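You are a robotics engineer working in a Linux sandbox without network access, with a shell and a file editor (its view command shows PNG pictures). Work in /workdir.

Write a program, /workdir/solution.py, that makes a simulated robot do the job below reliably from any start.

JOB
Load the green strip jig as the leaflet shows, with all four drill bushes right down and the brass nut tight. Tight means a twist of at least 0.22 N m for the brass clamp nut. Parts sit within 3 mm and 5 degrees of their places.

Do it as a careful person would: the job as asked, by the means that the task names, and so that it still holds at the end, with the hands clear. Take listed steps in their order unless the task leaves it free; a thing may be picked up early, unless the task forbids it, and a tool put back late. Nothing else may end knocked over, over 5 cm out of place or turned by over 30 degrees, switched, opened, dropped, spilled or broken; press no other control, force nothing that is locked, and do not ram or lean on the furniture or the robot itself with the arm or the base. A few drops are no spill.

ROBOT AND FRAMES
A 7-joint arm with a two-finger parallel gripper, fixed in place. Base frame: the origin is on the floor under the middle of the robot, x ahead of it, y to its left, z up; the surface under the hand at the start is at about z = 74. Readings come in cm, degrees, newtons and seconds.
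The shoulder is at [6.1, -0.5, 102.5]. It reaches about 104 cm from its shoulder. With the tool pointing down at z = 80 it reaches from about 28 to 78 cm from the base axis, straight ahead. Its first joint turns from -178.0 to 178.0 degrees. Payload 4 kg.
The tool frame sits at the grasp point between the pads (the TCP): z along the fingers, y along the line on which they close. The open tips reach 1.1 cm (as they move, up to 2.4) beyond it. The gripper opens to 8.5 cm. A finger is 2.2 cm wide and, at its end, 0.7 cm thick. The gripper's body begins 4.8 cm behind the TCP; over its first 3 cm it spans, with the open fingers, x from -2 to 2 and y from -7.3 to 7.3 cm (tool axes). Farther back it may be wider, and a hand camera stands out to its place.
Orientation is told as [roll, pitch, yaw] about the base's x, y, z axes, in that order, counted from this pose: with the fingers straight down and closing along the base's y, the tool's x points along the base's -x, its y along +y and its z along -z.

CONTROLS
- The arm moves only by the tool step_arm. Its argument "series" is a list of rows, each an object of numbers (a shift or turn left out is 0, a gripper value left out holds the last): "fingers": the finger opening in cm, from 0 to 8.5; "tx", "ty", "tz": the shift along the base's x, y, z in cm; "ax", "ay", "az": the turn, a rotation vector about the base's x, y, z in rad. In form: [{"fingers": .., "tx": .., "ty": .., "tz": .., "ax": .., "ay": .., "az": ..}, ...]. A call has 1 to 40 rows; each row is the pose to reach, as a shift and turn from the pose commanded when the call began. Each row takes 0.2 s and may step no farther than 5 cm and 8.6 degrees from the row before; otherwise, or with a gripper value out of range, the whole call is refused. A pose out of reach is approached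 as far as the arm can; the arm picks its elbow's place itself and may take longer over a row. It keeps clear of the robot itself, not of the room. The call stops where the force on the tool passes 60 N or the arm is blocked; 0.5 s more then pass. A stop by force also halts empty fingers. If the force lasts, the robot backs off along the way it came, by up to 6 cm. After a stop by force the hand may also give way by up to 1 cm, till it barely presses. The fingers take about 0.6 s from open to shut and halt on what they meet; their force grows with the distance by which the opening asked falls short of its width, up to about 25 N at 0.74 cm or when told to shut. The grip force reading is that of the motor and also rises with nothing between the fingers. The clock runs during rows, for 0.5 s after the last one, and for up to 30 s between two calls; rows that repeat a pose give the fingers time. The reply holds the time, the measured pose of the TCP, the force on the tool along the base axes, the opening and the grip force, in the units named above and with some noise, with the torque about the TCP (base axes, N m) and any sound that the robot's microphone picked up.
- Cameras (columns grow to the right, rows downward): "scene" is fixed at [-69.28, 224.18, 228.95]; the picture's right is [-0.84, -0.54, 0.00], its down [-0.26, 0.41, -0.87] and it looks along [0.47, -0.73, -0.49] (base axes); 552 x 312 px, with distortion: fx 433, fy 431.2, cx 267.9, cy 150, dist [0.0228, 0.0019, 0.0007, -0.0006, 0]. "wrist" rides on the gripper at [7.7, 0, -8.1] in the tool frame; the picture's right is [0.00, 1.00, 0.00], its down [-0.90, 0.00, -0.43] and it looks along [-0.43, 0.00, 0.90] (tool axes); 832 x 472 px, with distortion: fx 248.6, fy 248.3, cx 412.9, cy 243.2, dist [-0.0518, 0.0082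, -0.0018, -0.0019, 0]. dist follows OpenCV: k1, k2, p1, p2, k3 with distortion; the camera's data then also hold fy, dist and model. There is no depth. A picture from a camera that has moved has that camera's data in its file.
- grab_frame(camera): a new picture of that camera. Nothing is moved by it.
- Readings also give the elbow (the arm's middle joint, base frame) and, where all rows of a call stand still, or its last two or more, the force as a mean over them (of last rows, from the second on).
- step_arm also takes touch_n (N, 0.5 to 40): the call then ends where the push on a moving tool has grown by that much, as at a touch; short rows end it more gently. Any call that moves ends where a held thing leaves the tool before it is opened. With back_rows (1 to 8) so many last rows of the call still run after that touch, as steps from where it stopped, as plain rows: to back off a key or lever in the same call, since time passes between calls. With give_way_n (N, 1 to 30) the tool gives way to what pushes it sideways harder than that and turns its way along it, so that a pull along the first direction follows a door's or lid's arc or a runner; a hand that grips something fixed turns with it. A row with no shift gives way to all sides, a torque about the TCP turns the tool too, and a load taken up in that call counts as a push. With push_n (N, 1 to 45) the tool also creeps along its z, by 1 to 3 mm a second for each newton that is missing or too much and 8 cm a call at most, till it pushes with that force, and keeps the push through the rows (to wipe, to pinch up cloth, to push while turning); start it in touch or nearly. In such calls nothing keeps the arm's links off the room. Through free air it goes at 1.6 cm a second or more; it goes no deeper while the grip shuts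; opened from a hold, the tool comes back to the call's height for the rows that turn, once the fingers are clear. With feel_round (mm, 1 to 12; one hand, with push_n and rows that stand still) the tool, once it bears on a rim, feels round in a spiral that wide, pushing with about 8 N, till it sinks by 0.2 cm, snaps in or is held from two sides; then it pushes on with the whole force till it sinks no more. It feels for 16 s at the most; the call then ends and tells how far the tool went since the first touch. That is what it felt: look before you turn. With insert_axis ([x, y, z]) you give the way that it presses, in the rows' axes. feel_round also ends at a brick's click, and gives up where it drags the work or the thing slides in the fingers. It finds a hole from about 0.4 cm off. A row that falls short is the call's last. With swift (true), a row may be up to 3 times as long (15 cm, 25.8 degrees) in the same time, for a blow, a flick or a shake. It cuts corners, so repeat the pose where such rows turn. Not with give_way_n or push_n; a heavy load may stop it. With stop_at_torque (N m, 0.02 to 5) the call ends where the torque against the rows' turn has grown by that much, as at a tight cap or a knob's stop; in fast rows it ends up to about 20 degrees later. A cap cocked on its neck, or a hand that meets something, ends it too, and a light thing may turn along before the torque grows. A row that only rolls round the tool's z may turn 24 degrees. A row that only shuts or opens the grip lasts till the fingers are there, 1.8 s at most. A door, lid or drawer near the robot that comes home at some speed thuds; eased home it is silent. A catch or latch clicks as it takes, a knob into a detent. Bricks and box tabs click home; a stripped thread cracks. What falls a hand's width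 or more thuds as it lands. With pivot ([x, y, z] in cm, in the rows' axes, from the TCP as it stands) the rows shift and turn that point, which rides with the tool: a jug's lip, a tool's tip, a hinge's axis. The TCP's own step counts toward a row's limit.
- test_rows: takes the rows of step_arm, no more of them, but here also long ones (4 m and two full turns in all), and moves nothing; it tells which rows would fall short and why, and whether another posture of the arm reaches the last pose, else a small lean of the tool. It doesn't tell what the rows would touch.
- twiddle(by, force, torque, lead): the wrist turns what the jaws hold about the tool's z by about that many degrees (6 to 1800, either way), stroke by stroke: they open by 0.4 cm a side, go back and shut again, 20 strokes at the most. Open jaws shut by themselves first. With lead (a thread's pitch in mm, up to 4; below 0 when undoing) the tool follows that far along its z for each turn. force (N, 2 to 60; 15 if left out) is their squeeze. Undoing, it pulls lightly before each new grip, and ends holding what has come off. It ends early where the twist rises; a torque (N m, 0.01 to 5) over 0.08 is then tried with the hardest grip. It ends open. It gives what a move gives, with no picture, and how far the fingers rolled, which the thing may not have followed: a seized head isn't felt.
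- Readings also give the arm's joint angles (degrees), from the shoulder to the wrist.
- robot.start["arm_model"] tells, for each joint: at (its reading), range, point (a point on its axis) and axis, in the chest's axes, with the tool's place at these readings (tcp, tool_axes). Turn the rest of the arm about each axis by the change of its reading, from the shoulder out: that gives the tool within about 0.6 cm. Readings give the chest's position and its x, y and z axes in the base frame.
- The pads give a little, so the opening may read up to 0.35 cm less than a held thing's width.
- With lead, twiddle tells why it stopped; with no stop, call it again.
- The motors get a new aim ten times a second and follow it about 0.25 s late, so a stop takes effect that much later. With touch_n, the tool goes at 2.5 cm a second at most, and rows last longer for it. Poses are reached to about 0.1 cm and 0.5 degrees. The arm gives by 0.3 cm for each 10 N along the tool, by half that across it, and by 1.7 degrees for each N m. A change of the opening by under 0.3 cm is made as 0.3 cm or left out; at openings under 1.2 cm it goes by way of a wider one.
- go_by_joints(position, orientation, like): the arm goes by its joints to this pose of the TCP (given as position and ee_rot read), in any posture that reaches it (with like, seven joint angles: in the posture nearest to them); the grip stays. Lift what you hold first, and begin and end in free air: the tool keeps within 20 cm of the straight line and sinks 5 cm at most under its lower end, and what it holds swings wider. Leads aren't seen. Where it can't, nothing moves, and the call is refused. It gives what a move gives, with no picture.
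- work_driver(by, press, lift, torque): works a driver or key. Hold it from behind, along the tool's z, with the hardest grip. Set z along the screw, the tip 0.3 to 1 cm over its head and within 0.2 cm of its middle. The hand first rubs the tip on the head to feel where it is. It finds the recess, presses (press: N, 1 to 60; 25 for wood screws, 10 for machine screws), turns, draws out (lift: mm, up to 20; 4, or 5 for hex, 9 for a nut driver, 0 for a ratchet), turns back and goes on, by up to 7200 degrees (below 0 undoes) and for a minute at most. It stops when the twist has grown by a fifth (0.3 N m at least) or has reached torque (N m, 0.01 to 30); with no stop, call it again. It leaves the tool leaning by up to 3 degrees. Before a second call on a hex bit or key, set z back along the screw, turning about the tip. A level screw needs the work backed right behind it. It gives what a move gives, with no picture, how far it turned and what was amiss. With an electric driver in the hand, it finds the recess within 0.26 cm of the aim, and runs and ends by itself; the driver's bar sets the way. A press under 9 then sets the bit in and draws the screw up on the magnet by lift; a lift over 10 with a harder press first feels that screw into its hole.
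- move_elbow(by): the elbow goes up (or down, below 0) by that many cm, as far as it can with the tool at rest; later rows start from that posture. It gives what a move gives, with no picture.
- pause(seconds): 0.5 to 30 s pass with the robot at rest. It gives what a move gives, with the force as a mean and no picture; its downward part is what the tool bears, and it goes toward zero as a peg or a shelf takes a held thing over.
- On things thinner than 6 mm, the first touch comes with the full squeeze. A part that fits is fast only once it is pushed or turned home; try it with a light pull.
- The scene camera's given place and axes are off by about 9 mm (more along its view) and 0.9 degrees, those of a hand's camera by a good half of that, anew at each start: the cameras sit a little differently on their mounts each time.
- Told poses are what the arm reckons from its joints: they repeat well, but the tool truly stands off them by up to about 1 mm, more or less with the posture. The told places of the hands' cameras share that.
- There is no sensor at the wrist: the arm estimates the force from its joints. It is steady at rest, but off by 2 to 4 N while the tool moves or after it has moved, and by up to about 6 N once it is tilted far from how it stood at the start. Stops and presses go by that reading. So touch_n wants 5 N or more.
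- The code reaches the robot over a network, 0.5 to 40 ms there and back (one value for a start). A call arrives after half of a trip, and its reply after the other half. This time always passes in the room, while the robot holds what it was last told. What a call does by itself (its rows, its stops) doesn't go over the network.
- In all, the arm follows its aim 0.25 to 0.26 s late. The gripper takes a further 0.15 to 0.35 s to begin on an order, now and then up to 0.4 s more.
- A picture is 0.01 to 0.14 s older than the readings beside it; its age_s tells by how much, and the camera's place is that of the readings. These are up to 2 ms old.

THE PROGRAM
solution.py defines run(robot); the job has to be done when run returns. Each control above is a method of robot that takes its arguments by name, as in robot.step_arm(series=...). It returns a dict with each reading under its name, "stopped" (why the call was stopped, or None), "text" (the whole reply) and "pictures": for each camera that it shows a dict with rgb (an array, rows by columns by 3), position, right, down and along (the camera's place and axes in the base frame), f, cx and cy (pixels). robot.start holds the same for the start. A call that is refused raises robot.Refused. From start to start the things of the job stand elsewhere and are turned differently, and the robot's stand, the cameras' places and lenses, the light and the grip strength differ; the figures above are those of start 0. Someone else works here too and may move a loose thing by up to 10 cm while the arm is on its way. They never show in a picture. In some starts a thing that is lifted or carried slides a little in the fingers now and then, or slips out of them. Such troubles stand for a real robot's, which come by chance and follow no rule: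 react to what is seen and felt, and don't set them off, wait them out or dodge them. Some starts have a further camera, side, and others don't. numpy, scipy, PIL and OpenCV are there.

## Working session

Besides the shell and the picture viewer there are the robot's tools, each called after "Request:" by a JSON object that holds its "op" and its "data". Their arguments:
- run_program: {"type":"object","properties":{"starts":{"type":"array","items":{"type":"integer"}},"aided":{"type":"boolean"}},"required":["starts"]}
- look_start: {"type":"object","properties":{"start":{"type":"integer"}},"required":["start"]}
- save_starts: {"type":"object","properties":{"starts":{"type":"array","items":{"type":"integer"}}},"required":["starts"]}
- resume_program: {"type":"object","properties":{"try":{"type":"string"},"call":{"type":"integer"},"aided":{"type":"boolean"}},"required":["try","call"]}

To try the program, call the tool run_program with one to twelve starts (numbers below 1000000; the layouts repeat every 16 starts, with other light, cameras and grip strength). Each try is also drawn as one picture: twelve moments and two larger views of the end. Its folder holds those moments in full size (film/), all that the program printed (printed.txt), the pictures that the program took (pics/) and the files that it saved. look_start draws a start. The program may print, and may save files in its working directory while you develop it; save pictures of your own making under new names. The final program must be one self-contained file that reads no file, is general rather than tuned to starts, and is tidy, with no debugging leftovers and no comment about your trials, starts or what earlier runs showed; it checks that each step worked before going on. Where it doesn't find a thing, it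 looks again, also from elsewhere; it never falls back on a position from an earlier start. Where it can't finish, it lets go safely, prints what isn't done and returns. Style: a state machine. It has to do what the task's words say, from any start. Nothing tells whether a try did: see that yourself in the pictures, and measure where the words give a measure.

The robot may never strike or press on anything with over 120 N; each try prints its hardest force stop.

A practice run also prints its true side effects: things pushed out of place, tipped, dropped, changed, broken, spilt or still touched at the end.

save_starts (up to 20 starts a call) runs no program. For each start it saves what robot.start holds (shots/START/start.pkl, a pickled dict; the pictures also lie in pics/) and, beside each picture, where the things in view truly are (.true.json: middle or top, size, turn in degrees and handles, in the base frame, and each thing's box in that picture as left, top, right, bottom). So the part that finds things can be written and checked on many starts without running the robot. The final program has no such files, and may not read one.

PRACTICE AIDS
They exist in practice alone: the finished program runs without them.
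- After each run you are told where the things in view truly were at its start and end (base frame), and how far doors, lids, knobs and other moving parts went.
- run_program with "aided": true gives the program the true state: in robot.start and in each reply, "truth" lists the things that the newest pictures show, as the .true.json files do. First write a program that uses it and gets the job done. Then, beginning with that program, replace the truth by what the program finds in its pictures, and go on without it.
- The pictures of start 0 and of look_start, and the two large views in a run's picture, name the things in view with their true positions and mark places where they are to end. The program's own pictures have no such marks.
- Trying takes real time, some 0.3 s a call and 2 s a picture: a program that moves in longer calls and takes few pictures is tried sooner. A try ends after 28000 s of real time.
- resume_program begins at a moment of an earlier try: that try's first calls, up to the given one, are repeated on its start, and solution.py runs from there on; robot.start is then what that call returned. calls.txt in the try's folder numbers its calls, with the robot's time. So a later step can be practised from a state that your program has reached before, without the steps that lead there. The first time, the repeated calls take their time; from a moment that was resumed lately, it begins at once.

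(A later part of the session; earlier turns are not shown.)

```bash
cd /workdir/dev; ls; wc -l src/*.py; cat build.sh; cat src/70_planning.py
```

```text
R.pkl
a.log
b.log
base.py
brief.sh
build.sh
cal.pkl
cal1.py
cal2.py
cam.py
cfg.py
data.py
debug.py
ed.py
ev.sh
false.pkl
inject.py
jigs.pkl
joints.py
leaf.pkl
log.txt
m0.png
m004.npy
m1.png
m2.png
m3.png
meas.py
mont.py
obs004.pkl
scenes.pkl
seg.sh
sheet.py
slides.py
sol.py
src
src_before_drag
survey_script.py
t1.py
t10.py
t11.py
t12.py
t13.py
t14.py
t15.py
t16.py
t17.py
t18.py
t19.py
t2.log
t2.py
t3.py
t4.py
t5.py
t6.py
t7.py
t8.py
t9.py
t_cal.py
v.png
v2.png
x1.py
x2.py
   21 src/00_head.py
  233 src/10_geometry.py
   69 src/20_things.py
  172 src/30_pictures.py
  283 src/40_finding.py
  134 src/50_scene.py
  157 src/60_arm.py
  238 src/70_planning.py
  417 src/80_job.py
 1724 total
#!/bin/bash
# build.sh [extra files...]  -> solution.py ; always dev/sol.py without extras
cd /workdir/dev; cat src/*.py > sol.py; cat src/*.py "$@" > ../solution.py

# ---------------------------------------------------------------- choosing ways and grips

TRAVEL_FLOOR = 3.3    # no loose thing is higher than this
# For an upright part: the height of the point that the pads take, and how far the tips go below it.
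GRIPS = {STRIP: (0.6, 0.4), PLATE: (0.7, 0.5), LARGE: (2.0, 0.45), SMALL: (2.0, 0.45),
         COLLAR: (0.7, 0.45), NUT: (1.2, 0.7)}


@dataclass
class Grip:
    """How to take a part: the tool's pose, the width held, and the part in the tool's frame."""

    tool: np.ndarray
    width: float
    held: Thing
    cost: float
    opening: float = None        # the opening with which the hand comes
    target: np.ndarray = None    # the pose at which the part is then put
    seat: Seat = None            # the seat in the jig, if that is where
    misses: int = 0              # how often the part did not go in

    def tool_at(self, pose):
        return pose @ inverse(self.held.pose)


def plan_way(arm, scene, goal, held=None):
    """Poses, one a row, from the arm's pose to `goal`, round the robot and over all that stands in the way."""
    start, end = arm.polar(arm.pose), arm.polar(goal)
    start[3] = arm.wrist + wrap(start[3] - arm.wrist)
    span = np.abs(end - start) * (1, np.radians(start[0]), 0, 0.2, 0.3)
    marks = np.linspace(start, end, int(np.linalg.norm(span) / 1.5) + 2)
    for mark in marks[1:-1]:
        for _ in range(40):
            mark[0] += min(arm.spare_reach(arm.from_polar(mark)), 0)
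            if scene.clearance(arm.from_polar(mark), arm.opening, scene.fixed, held, TRAVEL_FLOOR) > 0.8:
                break
            mark[2] += 0.7
    apart = np.abs(np.subtract.outer(*[np.arange(len(marks))] * 2))
    marks[:, 2] = (marks[:, 2] - np.maximum(apart - 1, 0)).max(1)
    marks = np.vstack([start, marks, end])
    poses = [arm.from_polar(mark) for mark in marks]
    steps = np.array([change(a, b) for a, b in zip(poses, poses[1:])])
    rows = np.cumsum([0, *np.maximum(np.linalg.norm(steps[:, :3], axis=1) / (2.5 if held else 4.0),
                                     np.degrees(np.linalg.norm(steps[:, 3:], axis=1)) / 7) + 1e-6])
    shares = eased(int(rows[-1]) + 3)
    way = [arm.from_polar([np.interp(share * rows[-1], rows, column) for column in marks.T]) for share in shares]
    first, last = inverse(poses[0]) @ arm.pose, inverse(poses[-1]) @ goal
    return [pose @ nudge(change(np.eye(4), first) * (1 - share) + change(np.eye(4), last) * share)
            for pose, share in zip(way, shares)]


def plan_view(arm, scene, eye, target, swing=0.0):
    """A pose that shows `target` from `eye`, or from as near there as the arm can get."""
    outward = toward(arm.azimuth(eye))
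    for back in range(0, 40, 2):
        place = eye + back * (0.3 * UP - outward)
        heading = arm.azimuth(place) + swing
        slant = np.degrees(np.arctan2((target - place) @ toward(heading), place[2] - target[2]))
        for pitch in slant + np.array([10, 20, 30, 0]):
            tool = tool_pose((0, 0, 0), heading, pitch)
            tool = shift(*place - carry(tool, CAMERA_PLACE)) @ tool
            if arm.reaches(tool) and scene.clearance(tool, FULL_OPENING, scene.things, floor=TRAVEL_FLOOR) > 1:
                return tool
    return None


def sides_of(part):
    """The ways to have a part between the pads: its pose, the point taken, the closing direction, width and cost."""
    shape, point = part.shape, (0, 0, GRIPS[part.shape][0])
    if part.on_edge:
        return []
    if not shape.round:
        pose = part.rolled(-part.roll).pose    # the pads take out any roll
        return [(pose, (along, 0, point[2]), pose[:3, 1], shape.width, 0.4 * along ** 2)
                for pose in (pose, pose @ turn("z", 180)) for along in (0, -1.5, 1.5, -3, 3)]
    if not 3 < part.tilt < 177:
        poses = [part.pose @ turn("z", spin) for spin in range(0, 360, 15)]
        return [(pose, point, pose[:3, 1], shape.width, 0) for pose in poses]
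    pose = shift(*origin(part.pose)) @ turn("z", bearing(part.axis)) @ turn("y", part.tilt)
    along = toward(bearing(part.axis))
    return ([(pose, point, s * pose[:3, 1], shape.width, 0) for s in BOTH]
            + [(pose, shape.middle, s * along, np.ptp(part.surface @ along), 6) for s in BOTH if 60 < part.tilt < 120])


def grips_on(part):
    """All the grips on a part, not yet checked for reach or room."""
    lowest = part.surface[:, 2].min() + 0.2
    depths, asides = {GRIPS[part.shape][1]: 0}, (0,)
    if part.shape.round:
        depths, asides = {1.0: 0, 0.45: 2} if 30 < part.tilt < 150 else depths | {0.05: 5}, (0, -0.5, 0.5)
    for (pose, point, closing, width, cost), pitch in itertools.product(sides_of(part), range(-24, 65, 8)):
        heading, tip, point = bearing(closing) + 90, finger_tip(width), carry(pose, point)
        tool = tool_pose((0, 0, 0), heading, pitch)
        # A pitched pad has one low corner, and the part is taken near that one.
        contact = carry(tool, (-np.clip(0.015 * pitch, -0.5, 0.5), 0, tip - 0.6))
        corner = carry(tool, [(-PAD, 0, tip), (PAD, 0, tip)])[:, 2].min()
        for aside, depth in itertools.product(asides, depths):
            place = point - contact + aside * toward(heading)
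            there = shift(*place[:2], max(point[2] - depth, lowest) - corner) @ tool
            yield Grip(there, width, Thing(part.shape, inverse(there) @ pose),
                       cost + abs(pitch) / 12 + 6 * abs(aside) + depths[depth])


def room_round(scene, tool, openings, part):
    """The gap beside the hand at these openings; 0 if it would touch anything but the part."""
    others = scene.others(part)
    if min(scene.clearance(tool, opening, others) for opening in openings) < 0.1:
        return 0.0
    return min(scene.clearance(shift(z=0.7) @ tool, opening, others) for opening in openings)


def workable(arm, tool):
    """Whether the hand can come down to this pose, with its fingers closing level."""
    return abs(tool[2, 1]) < 0.1 and -43 < pitch_of(tool) < 67 and arm.reaches(tool) and arm.reaches(shift(z=5) @ tool)


def can_put(arm, scene, grip, pose, part=None):
    tool = grip.tool_at(pose)
    return workable(arm, tool) and room_round(scene, tool, (grip.width, grip.width + 0.9), part) > 0


def choose_grip(arm, scene, part, targets):
    """The best grip that takes a part and sets it at one of the targets, given as (pose, cost)."""
    @functools.cache
    def widest(index):
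        """The gap beside the fingers, and by how much they can be wider than the part."""
        tool, width = grips[index].tool, grips[index].width
        if scene.clearance(tool, width + 1.8, [part]) < 0.1:
            return 0.0, 0.0
        return max((min(room_round(scene, tool, (width, width + extra), part), extra / 2), extra)
                   for extra in (1.8, 1.2, 0.7))

    grips, pairs = [grip for grip in grips_on(part) if workable(arm, grip.tool)], []
    for index, grip in enumerate(grips):
        first = arm.swing(grip.tool)
        for target, cost in targets:
            there = grip.tool_at(target)
            if abs(there[2, 1]) < 0.1:
                turning = abs(first) + abs(arm.swing(there) - first)
                pairs.append((cost + grip.cost + abs(pitch_of(there)) / 24 + turning / 300, index, target))
    best = None
    for cost, index, target in sorted(pairs, key=lambda pair: pair[0]):
        if best and cost >= best.cost:
            break
        if workable(arm, grips[index].tool_at(target)):
            gap, extra = widest(index)
            cost += 4 * (0.9 - gap)
            if gap > 0.2 and (not best or cost < best.cost) and can_put(arm, scene, grips[index], target, part):
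                best = replace(grips[index], cost=cost, opening=grips[index].width + extra, target=target)
    return best


def grip_to_seat(arm, scene, part, seat):
    places = [Thing(seat.shape, scene.place_of(seat) @ turn("z", spin)) for spin in (0, 180)]
    if seat.shape is COLLAR:
        places += [place.rolled(180) for place in places]
    grip = choose_grip(arm, scene, part, [(place.pose, 0) for place in places])
    return grip and replace(grip, seat=seat)


def spare_places(arm, scene, part):
    """Poses near the jig, with their costs, at which to set a part down no less upright than it was.

    A lying part is set upright by the hand tilted far to one side, so that needs room and reach.
    """
    def merit(spot, swing):
        room = min(shape.radius + 8, *(other.distance(spot + UP) for other in others))
        if part.tilt > 30:
            tilted = tool_pose(spot + 3 * UP, arm.azimuth(spot) + swing, 66)
            room += 3 * scene.clearance(tilted, shape.width, others, floor=-2) + 20 * arm.reaches(tilted)
        return room - 0.03 * np.linalg.norm(spot - part.middle) - 0.1 * abs(arm.radius(spot) - 55)

    shape, others, jig = part.shape, scene.others(part), scene.jig.pose
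    front = np.sign(carry(inverse(jig), arm.shoulder)[1])
    spots = [carry(jig, (x, front * y, 0)) for x in range(-32, 33, 4) for y in range(0, 19, 3)]
    spot, swing = max(itertools.product(spots, (-95, 95)), key=lambda choice: merit(*choice))
    places = []
    for tilt, yaw in itertools.product((0, 90, 180), swing + np.arange(-180, 180, 20)):
        pose = shift(*spot) @ turn("z", arm.azimuth(spot) + yaw) @ resting(shape, tilt)
        if tilt == 0 or (shape is COLLAR and tilt == 180):
            places.append((pose, 0))
        elif shape.round and tilt < part.tilt + 45:
            places.append((pose, 16 + abs(yaw - swing) / 8 if tilt == 90 else 45))
    places = [(pose, cost) for pose, cost in places if min(Thing(shape, pose).gap_to(other) for other in others) > 1]
    # Where a pad would reach the bench first, the part may be let go just above it.
    return places + [(shift(z=0.4) @ pose, cost + 4) for pose, cost in places]


def grip_to_spare_place(arm, scene, part):
    return choose_grip(arm, scene, part, spare_places(arm, scene, part))


def presses_on(part):
    """The openings and poses at which the finger tips bear on a part from above, the best first."""
    along, all_round = part.pose[:3, 0], range(0, 360, 30)
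    if part.shape.round:
        spots = [(0.0, part.middle, all_round)]
    else:
        spots = [(FULL_OPENING, part.middle, [bearing(along) + 90 * s for s in BOTH])]
        spots += [(0.0, part.middle + 4.75 * s * along, all_round) for s in BOTH]
    for opening, spot, headings in spots:
        top = part.surface[np.linalg.norm((part.surface - spot)[:, :2], axis=1) < opening / 2 + 1.5, 2].max()
        for pitch, heading in itertools.product(range(0, 57, 8), headings):
            tool = tool_pose((0, 0, 0), heading, pitch)
            corner = carry(tool, (-PAD * np.sign(pitch), 0, finger_tip(opening)))
            yield opening, shift(*np.append(spot[:2], top) - corner) @ tool


def plan_drag(arm, scene, part):
    """How to draw a part, by pressing on it, to where it can be taken: the opening, the pose and the shift.

    A bar on edge is drawn sideways, which lays it flat.
    """
    def fits(opening, tool):
        return workable(arm, tool) and abs(arm.swing(tool)) < 120 and room_round(scene, tool, [opening], part) > 0.3

    def gap(pull):
        return min(Thing(part.shape, shift(*pull + 0.3 * UP) @ part.pose).gap_to(other) for other in others)

    def cost(pull):
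        room = min(part.shape.width / 2 + 3.5, *(other.distance(part.middle + pull) for other in others))
        return 0.1 * np.linalg.norm(pull) + 0.2 * max(abs(arm.radius(part.middle + pull) - 57) - 11, 0) - room

    def frees(pull):
        return all(any(fits(grip.width + 1.8, shift(*share * pull) @ grip.tool) for grip in grips) for share in (1, 0.7))

    others, grips = scene.others(part), sorted(grips_on(part), key=lambda grip: grip.cost)
    grips, least = grips[:len(grips) // 2:len(grips) // 60 + 1], min(gap(0 * UP), 0.5) - 0.15
    directions = bearing(part.pose[:3, 0]) + np.arange(90, 450, 180 if part.on_edge else 22.5)
    for opening, tool in itertools.islice((press for press in presses_on(part) if fits(*press)), 3):
        pulls = []
        for direction in directions:
            stages = (length * toward(direction) for length in np.arange(3.5 if part.on_edge else 2, 21, 1.5))
            pulls += itertools.takewhile(lambda pull: gap(pull) > least and fits(opening, shift(*pull) @ tool), stages)
        if pulls:
            return opening, tool, next(filter(frees, sorted(pulls, key=cost)), min(pulls, key=cost))
    return None
```

```bash
cd /workdir/dev; cat src/80_job.py
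```

```text
# ---------------------------------------------------------------- the job

BENCH = 74.0      # about the height of the bench top
HOVER = 4.2       # how high over a grip the hand takes its last look
OVER_JIG = 9.1    # the height of a part's foot when it is brought over the jig
TIGHT = 0.3       # the twist that the nut must bear: 0.22 and a margin


class State(Enum):
    """Each state is the method of Job by that name, which returns the next state."""

    ORIENT = auto()
    SURVEY = auto()
    CHOOSE = auto()
    SEARCH = auto()
    SWEEP = auto()
    DRAG = auto()
    AIM = auto()
    TAKE = auto()
    BRING = auto()
    LOWER = auto()
    RELEASE = auto()
    PRESS = auto()
    SCREW = auto()
    TIGHTEN = auto()
    INSPECT = auto()
    RECOVER = auto()
    DONE = auto()


HANDLING = {State.DRAG, State.AIM, State.TAKE, State.BRING, State.LOWER}
# How often a state may be entered for one seat before the job is given up.
PATIENCE = dict.fromkeys(State, 16) | {State.ORIENT: 9, State.SWEEP: 4, State.BRING: 40, State.TIGHTEN: 4}


class Job:
    def __init__(self, robot):
        self.arm = Arm(robot)
        self.scene = None
        self.overviews = []
        self.focus = origin(self.arm.pose)    # where to look next for what is not known
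        self.part = self.grip = self.drag_plan = None
        self.holding = self.tight = False
        self.touch_error = 0.0                # how much too high the fingers felt the last seated part
        self.fumbles = 0                      # how many grips in a row have failed
        self.visits = Counter()
        self.round = 0                        # how often the present state was entered before
        self.broken_off = None

    def run(self):
        state = State.ORIENT
        try:
            while state is not State.DONE:
                visit = state, len(self.scene.seated) if self.scene else 0
                self.round = self.visits[visit]
                self.visits[visit] += 1
                if self.round >= PATIENCE[state]:
                    break
                try:
                    state = getattr(self, state.name.lower())()
                except (Stopped, self.arm.robot.Refused):
                    if state is not State.RECOVER:
                        self.broken_off, state = state, State.RECOVER
        finally:
            self.leave()
            self.report(state)

    # ---- the states

    def orient(self):
        """Look over the bench from high up until the jig and the leaflet are found."""
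        arm = self.arm
        azimuth = float(np.clip(arm.azimuth(self.focus), AZIMUTHS[0] + 25, AZIMUTHS[1] - 25))
        self.focus = arm.at(50, azimuth + 35 * (self.round + 1) * (-1) ** self.round, BENCH)
        arm.unwind(azimuth)
        for offset, swing, pitch in ((-22, 100, 0), (-8, 25, 28), (8, -25, 28), (22, -100, 0)):
            arm.slide(arm.from_polar((50, azimuth + offset, BENCH + 31, swing, pitch)), 4)
            self.overviews = self.overviews[-7:] + [arm.shoot()]
        bench = calibrate(self.overviews, BENCH)
        arm.mount = self.overviews[0].mount
        jig = bench and find_jig(self.overviews, bench)
        leaflet = jig and find_leaflet(self.overviews, bench, arm.azimuth(jig.middle))
        if leaflet:
            self.scene = Scene(bench, jig, leaflet)
            return State.SURVEY
        if jig:
            self.focus = jig.middle
        return State.ORIENT

    def survey(self):
        """Look at the bench round the jig from nearer by, measure the jig and take stock."""
        arm, scene = self.arm, self.scene
        azimuth = arm.azimuth(scene.jig.middle) + 6 * wrap(self.round, 3)
        arcs = [(71, offset, 4.5) for offset in range(45, -46, -18)] + [(52, offset, -1) for offset in range(-39, 40, 26)]
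        shots = self.look([(arm.at(radius, azimuth + offset, scene.bench + 26),
                            arm.at(radius + ahead, azimuth + offset, scene.bench), 0) for radius, offset, ahead in arcs])
        shots += self.look_at_jig()
        for shot in self.overviews:
            shot.mount_at(arm.mount)
        bench = calibrate(shots + self.overviews, scene.bench) or scene.bench
        arm.mount = shots[0].mount
        for thing in scene.things:
            thing.pose = shift(z=bench - scene.bench) @ thing.pose
        scene.bench = bench
        scene.jig = fit(scene.jig, shots, scene.others(scene.jig), slack=(6, 4, 3, 2, 1.5, 1, 1))
        scene.leaflet = fit(scene.leaflet, shots + self.overviews, slack=(9, 6, 4, 3, 2, 1.5))
        for seat, part in scene.seated.items():
            part.pose = scene.place_of(seat)
        scene.update(shots, area_under(shots, 22, 0.125))
        return State.CHOOSE

    def choose(self):
        """Pick the part for the next seat, and how to get it there: at once, by way of a spare place, or dragged first."""
        arm, scene = self.arm, self.scene
        if not scene.empty_seats:
            return State.INSPECT if self.tight else State.SCREW
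        seat = scene.empty_seats[0]
        parts = scene.loose_of(seat.shape)
        parts = list(filter(scene.on_jig, parts)) or parts
        stubborn, self.fumbles = self.fumbles > 2, self.fumbles % 3
        for plan in () if stubborn else (functools.partial(grip_to_seat, seat=seat), grip_to_spare_place):
            choices = [(grip, part) for part in parts if (grip := plan(arm, scene, part))]
            if choices:
                self.grip, self.part = min(choices, key=lambda choice: choice[0].cost)
                return State.AIM
        for part in parts:
            self.part, self.focus, self.drag_plan = part, part.middle, plan_drag(arm, scene, part)
            if self.drag_plan:
                return State.DRAG
        return State.SEARCH

    def search(self):
        """Look round where a part was last; go on to the whole bench if it is not there or keeps failing."""
        scene = self.scene
        self.look_round(self.focus)
        lost = any(seat.shape in scene.missing() for seat in scene.empty_seats[:1])
        if lost or self.round % 6 == 5:
            return State.SWEEP
        return State.SURVEY if self.round % 6 == 4 else State.CHOOSE

    def sweep(self):
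        """Look at all of the bench within reach, the nearest places first, until no part is missing."""
        arm, scene = self.arm, self.scene
        azimuth = arm.azimuth(scene.jig.middle) + 8 * wrap(self.round, 3)
        places = [arm.at(radius, azimuth + offset, scene.bench)
                  for radius, step in ((78, 20), (50, 27)) for offset in range(-3 * step, 3 * step + 1, step)]
        for place in sorted(places + [scene.jig.middle], key=lambda place: np.linalg.norm(place - self.focus)):
            with contextlib.suppress(Stopped):
                self.look_round(place)
            if self.round == 0 and not scene.missing():
                break
        return State.CHOOSE

    def drag(self):
        """Press on a part that lies too far out or too close to other things, and draw it along."""
        arm, (opening, tool, pull) = self.arm, self.drag_plan
        tool = self.hover_over(tool, opening)
        check(arm.slide(shift(z=1.5) @ tool, 0.45, touch_n=8))
        check(not arm.feel_down(tool[2, 3] - 1.0, 8, 0.15) and "nothing is felt")
        self.scene.loose.remove(self.part)
        self.focus = self.part.middle + pull
        check(arm.rise(-0.8))    # the arm gives, and so presses with about 15 N
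        arm.slide(shift(*pull * (1 + 0.5 / np.linalg.norm(pull))) @ arm.pose, 0.5, touch_n=25)
        check(arm.rise(HOVER + 1, 0.7))
        return State.SEARCH

    def aim(self):
        self.grip.tool = self.hover_over(self.grip.tool, self.grip.opening)
        return State.TAKE

    def take(self):
        """Grip the part, make sure by its width and by sight that it is between the pads, and lift it."""
        arm, grip = self.arm, self.grip
        self.fumbles += 1
        self.descend_to(grip.tool)
        arm.fingers(0)
        check(abs(arm.opening - grip.width + 0.05) > 0.3 and "the width is wrong")
        pose = grip.tool @ grip.held.pose
        if grip.width == grip.held.shape.width:    # pads on the end faces of a round part hide it
            seen = find_gripped(Thing(grip.held.shape, pose), arm.shoot())
            check(seen is None and "it lies elsewhere")
            pose = seen.pose
        grip.held.pose = inverse(arm.pose) @ pose
        self.scene.loose.remove(self.part)
        self.holding, self.fumbles = True, 0
        check(arm.rise(5.8 if self.scene.on_jig(self.part) else 4.5, 1.0))
        return State.BRING

    def bring(self):
        """Carry the part over its place, and see how it now sits in the fingers."""
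        arm, grip = self.arm, self.grip
        self.go(shift(z=OVER_JIG - grip.seat.foot if grip.seat else 4.5) @ grip.tool_at(grip.target))
        shot = arm.shoot()
        before, grip.held = grip.held, find_held(grip.held, shot)
        first, second = (shot.pixels(carry(shot.tool, thing.surface)) for thing in (before, grip.held))
        if np.linalg.norm(first - second, axis=1).mean() < 4:
            return State.LOWER
        if not can_put(arm, self.scene, grip, shift(z=0.3) @ grip.target):
            self.divert()
        return State.BRING

    def lower(self):
        """Let the part down until it bears; feel round for the hole if it stops short."""
        arm, grip = self.arm, self.grip
        goal = grip.tool_at(grip.target)
        clear = shift(z=0.7 + (grip.seat.entry - grip.seat.foot if grip.seat else 0)) @ goal
        if not arm.slide(clear, 0.45, touch_n=8):
            arm.settle(clear)
        for attempt in range(4):
            self.check_hold()
            if attempt == 2:
                arm.note(arm.robot.step_arm(series=[{}] * 3, push_n=10, feel_round=3, insert_axis=[0, 0, -1]))
            arm.feel_down(goal[2, 3] - 0.5, stride=0.15)
            self.check_hold()
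            if arm.pose[2, 3] - goal[2, 3] < (0.35 if attempt < 2 else 0.6) or not grip.seat:
                return State.RELEASE
        check(arm.rise(max(clear[2, 3] - arm.pose[2, 3], 0) + 0.5, 0.5))
        grip.misses += 1
        if grip.misses == 2:
            self.divert()
        return State.BRING

    def release(self):
        arm, grip = self.arm, self.grip
        if self.holding:
            arm.fingers(grip.width + 1.0)
        self.holding, self.focus = False, origin(grip.target)
        check(arm.rise(3.0, 0.7))
        if grip.seat:
            return State.PRESS
        self.scene.loose.append(Thing(grip.held.shape, grip.target))
        return State.SURVEY if grip.misses else State.SEARCH

    def press(self):
        """Press on the part that was put in, and feel whether it is right down."""
        scene, seat = self.scene, self.grip.seat
        scene.seated[seat] = Thing(seat.shape, scene.place_of(seat))
        error = self.feel_top(seat, seat.foot)
        if -0.4 < error - self.touch_error < 0.28:
            self.touch_error = error if seat.shape is not NUT else self.touch_error
            return State.CHOOSE
        del scene.seated[seat]
        return State.SEARCH

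    def screw(self):
        """Run the nut down its thread until it bears on the collar."""
        arm, scene, seat = self.arm, self.scene, SEATS[-1]
        nut = scene.seated[seat]
        foot = nut.pose[2, 3] - scene.jig.pose[2, 3]
        turns = max(foot - NUT_DOWN, 0) / THREAD_LEAD + 1
        self.straddle_nut()
        snug = arm.note(arm.robot.twiddle(by=float(min(360 * turns, 1500)), force=15, torque=TIGHT, lead=10 * THREAD_LEAD))
        check(arm.rise(2.5, 0.7))
        foot += self.feel_top(seat, foot) - self.touch_error
        nut.pose = scene.jig.pose @ shift(z=foot)
        if not NUT_DOWN - 0.25 < foot < seat.foot + 0.3:
            self.focus = scene.seated.pop(seat).middle
            return State.SEARCH
        return State.TIGHTEN if foot < NUT_DOWN + 0.12 and (snug or turns < 1.5) else State.SCREW

    def tighten(self):
        """Turn the nut on in short strokes until it bears the twist, told by the reading's drop as the fingers open."""
        arm = self.arm
        self.straddle_nut()
        for _ in range(18):
            arm.fingers(0)
            check(arm.follow([arm.pose @ turn("z", 3), arm.pose @ turn("z", 6)]))
            twist = arm.reply["ft_torque"][2]
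            arm.fingers(NUT.width + 0.8)
            self.tight = twist - arm.reply["ft_torque"][2] > TIGHT
            if self.tight:
                break
        check(arm.rise(2.5, 0.7))
        return State.INSPECT if self.tight else State.SCREW

    def inspect(self):
        """Look at the loaded jig from both ends; feel for any bush that is not plainly seen."""
        scene, shots = self.scene, self.look_at_jig()
        for seat in SEATS:
            part = scene.seated[seat]
            if seat.along and fit(part, shots, scene.others(part), slack=(1,)).score < FOUND:
                if abs(self.feel_top(seat, seat.foot) - self.touch_error) > 0.35:
                    self.focus = scene.seated.pop(seat).middle
                    return State.SEARCH
        return State.DONE

    def recover(self):
        """Get clear after a step broke off, and take up the job from what the hand now holds."""
        arm = self.arm
        if self.slipped():
            self.holding, self.focus = False, origin(arm.pose)
        if self.broken_off in (State.TAKE, State.TIGHTEN) and not self.holding:
            arm.fingers(arm.opening + 1.0)
        arm.rise(3.0, 0.5)
        if arm.wound_up or self.round % 4 == 3:
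            arm.unwind()
        if self.holding:
            return State.BRING
        return State.SEARCH if self.broken_off in HANDLING else self.broken_off

    # ---- the end

    def leave(self):
        """Set down whatever is still held, and take the hand clear of the work."""
        arm = self.arm
        if self.holding:
            with contextlib.suppress(Stopped, arm.robot.Refused):
                self.divert()
                self.go(shift(z=4.5) @ self.grip.tool_at(self.grip.target))
            arm.feel_down(self.scene.bench)
        if self.holding or arm.reply["grip_force"] > 5:
            arm.fingers(arm.opening + 1.0)
        arm.rise(max(BENCH + 25 - arm.pose[2, 3], 2))

    def report(self, state):
        if state is State.DONE:
            print("The jig is loaded and the nut is tight.")
            return
        undone = [f"put in the {seat.shape.name}" for seat in (self.scene.empty_seats if self.scene else SEATS)]
        undone += ["check the loaded jig" if self.tight else "tighten the nut"]
        print(f"Gave up at {state.name}. Not done: {'; '.join(undone)}.")

    # ---- moving, looking and feeling

    def slipped(self):
        return self.holding and self.arm.opening < self.grip.width - 0.5

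    def check_hold(self):
        check(self.slipped() and "the part slipped out")

    def go(self, goal):
        arm = self.arm
        if arm.wound_up and not self.holding:
            arm.unwind()
        check(arm.follow(plan_way(arm, self.scene, goal, self.grip.held if self.holding else None)))
        check(np.linalg.norm(change(arm.pose, goal) * (1, 1, 1, 15, 15, 15)) > 1 and "the arm fell short")
        self.check_hold()

    def descend_to(self, tool):
        """From over a pose down to it, round a part and without meeting anything."""
        arm = self.arm
        check(arm.slide(shift(z=min(HOVER - 0.5, arm.pose[2, 3] - tool[2, 3])) @ tool))
        arm.feel_down(tool[2, 3])
        check(arm.pose[2, 3] > tool[2, 3] + 0.25 and "something is in the way")
        check(arm.settle(tool))

    def divert(self):
        """Send the held part to a spare place, as nearly upright as the hand can set it."""
        arm, grip = self.arm, self.grip
        places = spare_places(arm, self.scene, self.part)
        places = [(cost + abs(arm.swing(grip.tool_at(pose)) - arm.wrist) / 100, pose) for pose, cost in places
                  if can_put(arm, self.scene, grip, pose)]
        if places:
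            grip.target = min(places, key=lambda place: place[0])[1]
        else:
            grip.target = grip.tool @ grip.held.pose
        grip.seat = None

    def look(self, views):
        """A shot for each (eye, target, swing) that the arm can get to."""
        shots = []
        self.arm.fingers(FULL_OPENING)
        for view in views:
            tool = plan_view(self.arm, self.scene, *view)
            if tool is not None:
                self.go(tool)
                shots.append(self.arm.shoot())
        check(len(shots) < 2 and "there is no view")
        return shots

    def look_round(self, point):
        arm, point = self.arm, np.append(point[:2], self.scene.bench)
        out, side = toward(arm.azimuth(point)), toward(arm.azimuth(point) + 90)
        eyes = [point + a * out + b * side + 22 * UP for a, b in ((-9, -8), (3, -8), (3, 8), (-9, 8))]
        self.scene.update(self.look([(eye, point, 0) for eye in eyes]), Grid(point - 20, point + 20, 0.125))

    def look_at_jig(self):
        jig = self.scene.jig.middle
        side = toward(self.arm.azimuth(jig) + 90)
        return self.look([(jig + s * 10 * side + 17 * UP, jig, s * 80) for s in BOTH])

    def hover_over(self, tool, opening):
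        """Go over a pose at the part and look.  Returns the pose made good for where the part is seen."""
        before, self.focus = self.part.pose, self.part.middle
        self.arm.fingers(opening)
        self.go(shift(z=HOVER) @ tool)
        check(not self.scene.confirm(self.arm.shoot(), self.part.middle) and "something has moved")
        return self.part.pose @ inverse(before) @ tool

    def feel_top(self, seat, foot):
        """Press on a part in the jig whose foot is expected at height `foot`; returns how much higher it is."""
        arm, jig = self.arm, self.scene.jig
        opening = 1.2 if seat.along else 1.6
        top = foot + seat.shape.height
        point = carry(jig.pose, (seat.along, 0, top + finger_tip(opening)))
        tool = min((tool_pose(point, bearing(jig.pose[:3, 0]) + spin, 0) for spin in (0, 180)),
                   key=lambda tool: abs(arm.swing(tool) - arm.wrist))
        lift = max(1.8, 8.4 - top)
        self.go(shift(z=lift) @ tool)
        arm.fingers(opening)
        if not arm.slide(shift(z=1.5) @ tool, 0.45, touch_n=8):
            arm.feel_down(point[2] - 1.3, 8, 0.15)
        error = arm.pose[2, 3] + 0.1 - point[2]
        check(arm.rise(max(lift - error, 1), 1.0))
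        return error

    def straddle_nut(self):
        arm, nut = self.arm, self.scene.seated[SEATS[-1]]
        tool = tool_pose(origin(nut.pose) + (0.45 + finger_tip(NUT.width)) * UP, arm.azimuth(nut.middle) + 85, 0)
        arm.fingers(NUT.width + 1.4)
        self.go(shift(z=2.2) @ tool)
        self.descend_to(tool)


def run(robot):
    Job(robot).run()
```

```bash
cd /workdir/dev; cat src/00_head.py src/10_geometry.py src/20_things.py src/50_scene.py
```

```text
"""Load the green strip jig as its leaflet shows and tighten the brass nut.

Lengths are in cm, angles in degrees, forces in N and twists in N m.  A pose is
a 4 x 4 matrix.  The frame of a thing has its origin in the middle of its foot,
x along its length and z up, as the thing sits in the loaded jig.
"""

import contextlib
import copy
import functools
import itertools
from collections import Counter
from dataclasses import dataclass, replace
from enum import Enum, auto

import cv2
import numpy as np
from scipy import fft, ndimage
from scipy.optimize import least_squares
from scipy.spatial.transform import Rotation


# ---------------------------------------------------------------- geometry

UP = np.array([0.0, 0.0, 1.0])
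BEVEL = 0.035    # how far inside a sharp rim the edge of a chamfered one is seen


def shift(x=0.0, y=0.0, z=0.0):
    pose = np.eye(4)
    pose[:3, 3] = x, y, z
    return pose


def turn(axis, degrees):
    pose = np.eye(4)
    pose[:3, :3] = Rotation.from_euler(axis, degrees, degrees=True).as_matrix()
    return pose


def nudge(step):
    """The pose made of a shift and a rotation vector (rad)."""
    pose = shift(*step[:3])
    pose[:3, :3] = Rotation.from_rotvec(step[3:6]).as_matrix()
    return pose


def inverse(pose):
    return np.linalg.inv(pose)


def carry(pose, points):
    return np.asarray(points, float) @ pose[:3, :3].T + pose[:3, 3]


def origin(pose):
    return pose[:3, 3].copy()


def bearing(vector):
    return float(np.degrees(np.arctan2(vector[1], vector[0])))


def toward(degrees):
    return np.array([np.cos(np.radians(degrees)), np.sin(np.radians(degrees)), 0.0])


def wrap(degrees, period=360.0):
    return (degrees + period / 2) % period - period / 2


def angle_between(a, b):
    return float(np.degrees(np.arctan2(np.linalg.norm(np.cross(a, b)), np.dot(a, b))))


def spread(low, high, spacing, least=2):
    """The middles of equal pieces, about `spacing` long, of an interval."""
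    count = max(least, int(round((high - low) / spacing)))
    return low + (np.arange(count) + 0.5) * (high - low) / count


def ring(x, y, radius, z, spacing):
    """Points on a level circle, each followed by its tangent."""
    a = spread(0, 2 * np.pi, spacing / radius, 12)
    cos, sin = np.cos(a), np.sin(a)
    return np.column_stack([x + radius * cos, y + radius * sin, z + 0 * a, -sin, cos, 0 * a])


@dataclass(frozen=True)
class Box:
    low: tuple
    high: tuple

    def edges(self, eye, spacing):
        """Points on the edges, each followed by its tangent."""
        rows = []
        for along in range(3):
            first, second = (along + 1) % 3, (along + 2) % 3
            run = spread(self.low[along], self.high[along], spacing)
            for a, b in itertools.product((self.low, self.high), repeat=2):
                edge = np.zeros((len(run), 6))
                edge[:, along], edge[:, first], edge[:, second] = run, a[first], b[second]
                edge[:, 3 + along] = 1
                rows.append(edge)
        return np.vstack(rows)

    def crossing(self, points, rays, skin):
        """Where lines `points + t * rays` enter and leave, as values of t."""
        a = (np.add(self.low, skin) - points) / rays
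        b = (np.subtract(self.high, skin) - points) / rays
        return np.minimum(a, b).max(1), np.maximum(a, b).min(1)

    def distance(self, points):
        over = np.maximum(np.subtract(self.low, points), np.subtract(points, self.high))
        return np.linalg.norm(np.maximum(over, 0), axis=-1) + np.minimum(over.max(-1), 0)

    def surface(self, spacing):
        runs = [np.linspace(a, b, int(np.ceil((b - a) / spacing)) + 1) for a, b in zip(self.low, self.high)]
        points = np.stack(np.meshgrid(*runs), -1).reshape(-1, 3)
        return points[self.distance(points) > -1e-6]


@dataclass(frozen=True)
class Rod:
    x: float
    y: float
    radius: float
    bottom: float
    top: float

    def edges(self, eye, spacing):
        """Points on both rims and on the outline as seen from `eye`, with tangents."""
        rows = [ring(self.x, self.y, self.radius - BEVEL, z, spacing) for z in (self.bottom + BEVEL, self.top - BEVEL)]
        offset = eye[:2] - (self.x, self.y)
        if np.hypot(*offset) > 3 * self.radius:
            half = np.degrees(np.arccos(self.radius / np.hypot(*offset)))
            run = spread(self.bottom, self.top, spacing)
            for side in (-half, half):
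                edge = np.zeros((len(run), 6))
                edge[:, :3] = (self.x, self.y, 0) + self.radius * toward(bearing(offset) + side)
                edge[:, 2], edge[:, 5] = run, 1
                rows.append(edge)
        return np.vstack(rows)

    def crossing(self, points, rays, skin):
        """Where lines `points + t * rays` enter and leave, as values of t."""
        offset, run = points[:, :2] - (self.x, self.y), rays[:, :2]
        square = (run * run).sum(1)
        middle = -(offset * run).sum(1) / square
        spare = middle ** 2 - ((offset * offset).sum(1) - (self.radius - skin) ** 2) / square
        half = np.sign(spare) * np.sqrt(np.abs(spare))
        a, b = (self.bottom + skin - points[:, 2]) / rays[:, 2], (self.top - skin - points[:, 2]) / rays[:, 2]
        return np.maximum(middle - half, np.minimum(a, b)), np.minimum(middle + half, np.maximum(a, b))

    def distance(self, points):
        out = np.hypot(points[..., 0] - self.x, points[..., 1] - self.y) - self.radius
        over = np.maximum(self.bottom - points[..., 2], points[..., 2] - self.top)
        return np.hypot(np.maximum(out, 0), np.maximum(over, 0)) + np.minimum(np.maximum(out, over), 0)

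    def surface(self, spacing):
        """Points on the side and along the axis."""
        levels = np.linspace(self.bottom, self.top, int(np.ceil((self.top - self.bottom) / spacing)) + 1)
        rims = [ring(self.x, self.y, self.radius, z, spacing)[:, :3] for z in levels]
        return np.vstack(rims + [[self.x, self.y, z] for z in levels])


def slab(length, width, bottom, top):
    return Box((-length / 2, -width / 2, bottom), (length / 2, width / 2, top))


class Shape:
    """Boxes and rods, with through holes given as (x, diameter)."""

    def __init__(self, name, solids, holes=(), spacing=0.25):
        self.name, self.solids, self.holes, self.spacing = name, solids, holes, spacing
        self.surface = np.vstack([solid.surface(max(spacing, 0.4)) for solid in solids])
        self.length, self.width, self.height = np.ptp(self.surface, axis=0)
        self.middle = (self.surface.min(0) + self.surface.max(0)) / 2
        self.radius = np.linalg.norm(self.surface - self.middle, axis=1).max()
        self.round = all(isinstance(solid, Rod) for solid in solids)
        self.rims = [ring(x, 0, diameter / 2, z, min(spacing, 0.25)) for x, diameter in holes for z in (0, self.height)]

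    def hides(self, points, eye, skin=BEVEL + 0.01):
        """Which points lie behind the shape as seen from `eye` (all in its own frame)."""
        rays = eye - points
        rays[np.abs(rays) < 1e-9] = 1e-9
        hidden = np.zeros(len(points), bool)
        for solid in self.solids:
            enter, leave = solid.crossing(points, rays, skin)
            hidden |= (enter < leave) & (leave > 0) & (enter < 1)
        return hidden

    def outline(self, eye):
        """The edge points that can be seen from `eye`, and their tangents."""
        edges = np.vstack([solid.edges(eye, self.spacing) for solid in self.solids] + self.rims)
        edges = edges[~self.hides(edges[:, :3], eye)]
        return edges[:, :3], edges[:, 3:]

    def distance(self, points):
        points = np.asfortranarray(points)
        return np.min([solid.distance(points) for solid in self.solids], axis=0)


@dataclass(eq=False)
class Thing:
    """A shape at a pose; the score (0 to 1) tells how well pictures bore that out."""

    shape: Shape
    pose: np.ndarray
    score: float = 0.0

    @property
    def middle(self):
        return carry(self.pose, self.shape.middle)

    @property
    def axis(self):
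        return self.pose[:3, 2]

    @property
    def tilt(self):
        return angle_between(self.axis, UP)

    @property
    def roll(self):
        return float(np.degrees(np.arctan2(self.pose[2, 1], self.pose[2, 2])))

    @property
    def on_edge(self):
        """Whether this is a bar that stands on a narrow side or leans steeply."""
        return not self.shape.round and abs(wrap(self.roll, 180)) > 30

    @property
    def surface(self):
        return carry(self.pose, self.shape.surface)

    def rolled(self, degrees):
        """The thing turned about its length, round its middle."""
        return Thing(self.shape, self.pose @ shift(*self.shape.middle) @ turn("x", degrees) @ shift(*-self.shape.middle))

    def distance(self, points):
        return self.shape.distance(carry(inverse(self.pose), points))

    def gap_to(self, other):
        return min(self.distance(other.surface).min(), other.distance(self.surface).min())

    def overlaps(self, other):
        apart = np.linalg.norm(self.middle - other.middle)
        return apart < 0.6 or (apart < self.shape.radius + other.shape.radius and self.gap_to(other) < -0.25)

    def hides(self, points, eye):
        back = inverse(self.pose)
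        return self.shape.hides(carry(back, points), carry(back, eye))


# ---------------------------------------------------------------- the things of the job, and the hand

BOTH = (-1, 1)
STRIP = Shape("steel strip", [slab(15, 4, 0, 1.2)], [(0, 1.85)], 0.4)
PLATE = Shape("blue plate", [slab(21.2, 4, 0, 1.4)],
              [(0, 1.15)] + [(s * x, d) for s in BOTH for x, d in ((3.3, 1.25), (6.2, 1.65), (9.2, 1.3))], 0.4)
LARGE = Shape("large bush", [Rod(0, 0, 1.2, 1.4, 2.6), Rod(0, 0, 0.8, 0, 1.4)], [(0, 1.0)], 0.2)
SMALL = Shape("small bush", [Rod(0, 0, 1.0, 1.4, 2.6), Rod(0, 0, 0.6, 0, 1.4)], [(0, 0.5)], 0.2)
COLLAR = Shape("collar", [Rod(0, 0, 1.4, 0, 1.4)], [(0, 1.12)], 0.2)
NUT = Shape("brass nut", [Rod(0, 0, 1.7, 0.6, 1.8), Rod(0, 0, 1.1, 0, 0.6)], [(0, 1.0)], 0.2)
BLOCK = Shape("bush block", [slab(15, 4.4, 0, 1.9)], [(-5.4, 1.7), (-1.8, 1.7), (1.8, 1.3), (5.4, 1.3)], 0.4)
JIG = Shape("jig", [slab(24.5, 8.7, 0, 2.0), Rod(0, 0, 0.5, 2.0, 7.6)]
            + [Rod(s * 9.2, 0, 0.6, 2.0, 5.8) for s in BOTH]
            + [Rod(s * 5.5, t * 2.45, 0.4, 2.0, 2.7) for s in BOTH for t in BOTH]
            + [Rod(s * 11.6, t * 3.63, 0.5, 2.0, 2.4) for s in BOTH for t in BOTH], spacing=0.4)
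LEAFLET = Shape("leaflet", [slab(0.2, 42, 0, 29.7)], spacing=1.0)
LEAFLET_STAND = shift(z=0.3) @ turn("y", 29)
BLOCK_FLOOR = 0.6    # height of the bottom of the block's holes

# The tilts at which each part can come to rest.
RESTS = {STRIP: (0, 90), PLATE: (0, 90), LARGE: (0, 180, 90, 73), SMALL: (0, 180, 90, 73),
         COLLAR: (0, 90), NUT: (0, 180, 90, 45)}


@dataclass(frozen=True, eq=False)
class Seat:
    """A part's place along the jig, and the heights of its foot there and where it starts to go in."""

    shape: Shape
    along: float
    foot: float
    entry: float


# In the leaflet's order.  The nut drops over the stud's plain end to where the thread takes it.
SEATS = (Seat(STRIP, 0, 2.0, 7.6), Seat(PLATE, 0, 3.2, 7.6),
         Seat(LARGE, -6.2, 3.2, 4.6), Seat(LARGE, 6.2, 3.2, 4.6),
         Seat(SMALL, -3.3, 3.2, 4.6), Seat(SMALL, 3.3, 3.2, 4.6),
         Seat(COLLAR, 0, 4.6, 7.6), Seat(NUT, 0, 6.85, 7.6))
NUT_DOWN = 6.0       # height of the nut's foot when it bears on the collar
THREAD_LEAD = 0.15

FULL_OPENING = 8.5
PAD = 1.1            # half the width of a finger


def finger_tip(opening):
    """How far the finger tips reach beyond the TCP."""
    return np.sqrt(5.7 ** 2 - (opening / 2 - 0.5) ** 2) - 3.2


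def finger_boxes(opening):
    """Pad, back, root, links and palm on both sides of the gripper, in the tool's frame."""
    tip, half = finger_tip(opening), opening / 2
    one = [(PAD, half, half + 0.75, tip - 3.75, tip),
           (0.8, half, half + 1.45, tip - 3.75, tip - 1.5),
           (1.35, half - 0.1, half + 2.0, tip - 5.2, tip - 3.75),
           (2.0, half - 0.3, half + 3.05, -7.8, tip - 5.2),
           (2.0, 0.0, half + 3.05, -7.8, -4.8)]
    return [Box((-x, min(s * a, s * b), z0), (x, max(s * a, s * b), z1)) for x, a, b, z0, z1 in one for s in BOTH]


@functools.cache
def hand_shape(opening):
    """The fingers, the camera and the wrist, the last two drawn a little too large."""
    rest = [Box((3.0, -5.0, -12.0), (10.5, 5.0, -6.5)), Rod(0, 0, 4.8, -20.0, -7.8), Rod(0, 0, 6.0, -37.0, -20.0)]
    return Shape("hand", finger_boxes(opening) + rest, spacing=3.0)


# ---------------------------------------------------------------- what stands on the bench

class Scene:
    def __init__(self, bench, jig, leaflet):
        self.bench, self.jig, self.leaflet = bench, jig, leaflet
        self.seated = {}    # the part in each filled seat of the jig
        self.loose = []     # the other parts, and the block

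    @property
    def fixed(self):
        return [self.leaflet, self.jig, *self.seated.values()]

    @property
    def things(self):
        return self.fixed + self.loose

    @property
    def empty_seats(self):
        return [seat for seat in SEATS if seat not in self.seated]

    def others(self, thing):
        return [other for other in self.things if other is not thing]

    def place_of(self, seat):
        return self.jig.pose @ shift(seat.along, 0, seat.foot)

    def on_jig(self, thing):
        return self.jig.distance(thing.middle) < 4.5 and thing.middle[2] > self.bench + 2.5

    def wanted(self, shape):
        return 1 if shape is BLOCK else sum(seat.shape is shape for seat in self.empty_seats)

    def loose_of(self, shape):
        """The best seen things of a shape, no more than the job wants."""
        alike = [thing for thing in self.loose if thing.shape is shape]
        return sorted(alike, key=lambda thing: -thing.score)[:self.wanted(shape)]

    def missing(self):
        return [shape for shape in RESTS if len(self.loose_of(shape)) < self.wanted(shape)]

    def update(self, shots, grid):
        """Find anew the loose things that these shots show within the grid."""
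        shown = [thing for thing in self.loose if grid.holds(thing.middle) and self._shown(thing, shots)]
        self.loose = [thing for thing in self.loose if thing not in shown]
        guesses = [thing for thing in shown if not thing.shape.round]
        for shape in filter(self.wanted, (PLATE, BLOCK, STRIP)):
            guesses += guesses_by_top(shape, shots, grid, self.bench, 2)
        self._admit(self._fit(guesses, shots), shots)
        for block in self.loose_of(BLOCK):
            guesses = [Thing(shape, block.pose @ shift(x, 0, BLOCK_FLOOR)) for shape in filter(self.wanted, (LARGE, SMALL))
                       for x, diameter in BLOCK.holes if diameter > 2 * shape.solids[1].radius]
            self._admit(self._fit(guesses, shots, [block]), shots, [block])
        doubtful = self._find_round(shots, grid, [thing for thing in shown if thing.shape.round])
        if self.missing():
            self._find_on_top(shots, grid, doubtful)
        self.loose = [thing for thing in self.loose if thing.score > PLAIN or thing in self.loose_of(thing.shape)]

    def confirm(self, shot, near):
        """Refit the loose things round a point to one shot; False if one of them is not there."""
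        all_there = True
        for thing in self.loose:
            if thing.distance(near) < 12 and self._shown(thing, [shot]):
                seen = fit(thing, [shot], self.others(thing))
                all_there &= seen.score > STILL_THERE
                if seen.score > FOUND and thing.distance(near) < 3:
                    thing.pose = seen.pose
        return all_there

    def clearance(self, tool, opening, obstacles, held=None, floor=0.0):
        """The least gap from the hand, and what it holds, to the obstacles and to a level above the bench."""
        moving = [Thing(hand_shape(round(opening, 1)), tool)] + ([Thing(held.shape, tool @ held.pose)] if held else [])
        points = np.vstack([thing.surface for thing in obstacles])
        points = points[np.linalg.norm(points - carry(tool, (0, 0, -9)), axis=1) < 23]
        return min(min(thing.distance(points).min(initial=10), thing.surface[:, 2].min() - self.bench - floor)
                   for thing in moving)

    def _find_round(self, shots, grid, guesses):
        """Take on the round parts on the bench, however they rest.  Returns all that was tried."""
        shapes = [shape for shape in RESTS if shape.round and self.wanted(shape)]
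        for shape in shapes:
            standing = guesses_by_top(shape, shots, grid, self.bench, 5)
            guesses = guesses + standing + [thing.rolled(180) for thing in standing if 180 in RESTS[shape]]
        fitted = self._fit(guesses, shots)
        self._admit(fitted, shots, least=SURE)
        for point in lumps(shots, grid, self.bench, self.things):
            fitted += self._fit(resting_guesses(shapes, point, shots, self.things), shots)
        self._admit(fitted, shots)
        return fitted

    def _find_on_top(self, shots, grid, doubtful):
        """Look for missing parts that lean on other things, lie on them or stick in them."""
        shapes, shots = self.missing(), [without_edges(shot, self.things) for shot in shots]
        holders = [thing for thing in self.others(self.leaflet) if not thing.shape.round]
        guesses = []
        for holder in holders:
            low, high = holder.shape.solids[0].low, holder.shape.solids[0].high
            for x, y in itertools.product(spread(low[0], high[0], 3.3), spread(low[1], high[1], 3.3)):
                point = carry(holder.pose, (x, y, high[2]))
                if grid.holds(point):
                    guesses += resting_guesses([shape for shape in shapes if shape.round], point, shots)
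        guesses = sorted(guesses, key=lambda thing: -thing.score)[:24]
        guesses += sorted((thing for thing in doubtful if thing.shape in shapes), key=lambda thing: -thing.score)[:8]
        guesses += [Thing(seat.shape, self.place_of(seat)) for seat in self.empty_seats if seat.shape in shapes]
        for shape, lift in itertools.product([shape for shape in shapes if not shape.round], np.arange(-0.6, 4, 0.6)):
            for tilt in RESTS[shape]:
                bars = guesses_by_top(shape, shots, grid, self.bench + lift, 2, tilt)
                guesses += [bar.rolled(roll) for bar in bars for roll in (0, -25, 25)]
        fitted = self._fit(guesses, shots, holders)
        for thing in sorted(fitted, key=lambda thing: -thing.score)[:40]:
            askew = fit(thing, shots, self.things, np.eye(6), (6, 4, 3, 3, 2, 2, 1.5, 1, 1))
            if askew.score > thing.score + 0.04:
                fitted.append(askew)
        self._admit(fitted, shots, holders)

    def _shown(self, thing, shots):
        points = thing.surface[thing.surface[:, 2] > thing.middle[2]]
        hiders = [other for other in self.others(thing) if not other.shape.round]
        shares = [np.mean(shot.shows(points) & ~np.any([other.hides(points, shot.eye) for other in hiders], axis=0))
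                  for shot in shots if angle_between(shot.eye - thing.middle, UP) < 55]
        return max(shares, default=0) > 0.6

    def _has_room(self, thing, holders):
        return not any(thing.overlaps(other) for other in self.others(self.leaflet) if other not in holders)

    def _fit(self, guesses, shots, holders=()):
        return [fit(guess, shots, self.things) for guess in guesses if self._has_room(guess, holders)]

    def _admit(self, fitted, shots, holders=(), least=FOUND):
        """Take on the fitted things that are seen, the best first."""
        for thing in sorted(fitted, key=lambda thing: -thing.score):
            if thing.score > least and self._has_room(thing, holders) and self._shown(thing, shots):
                self.loose.append(thing)
```

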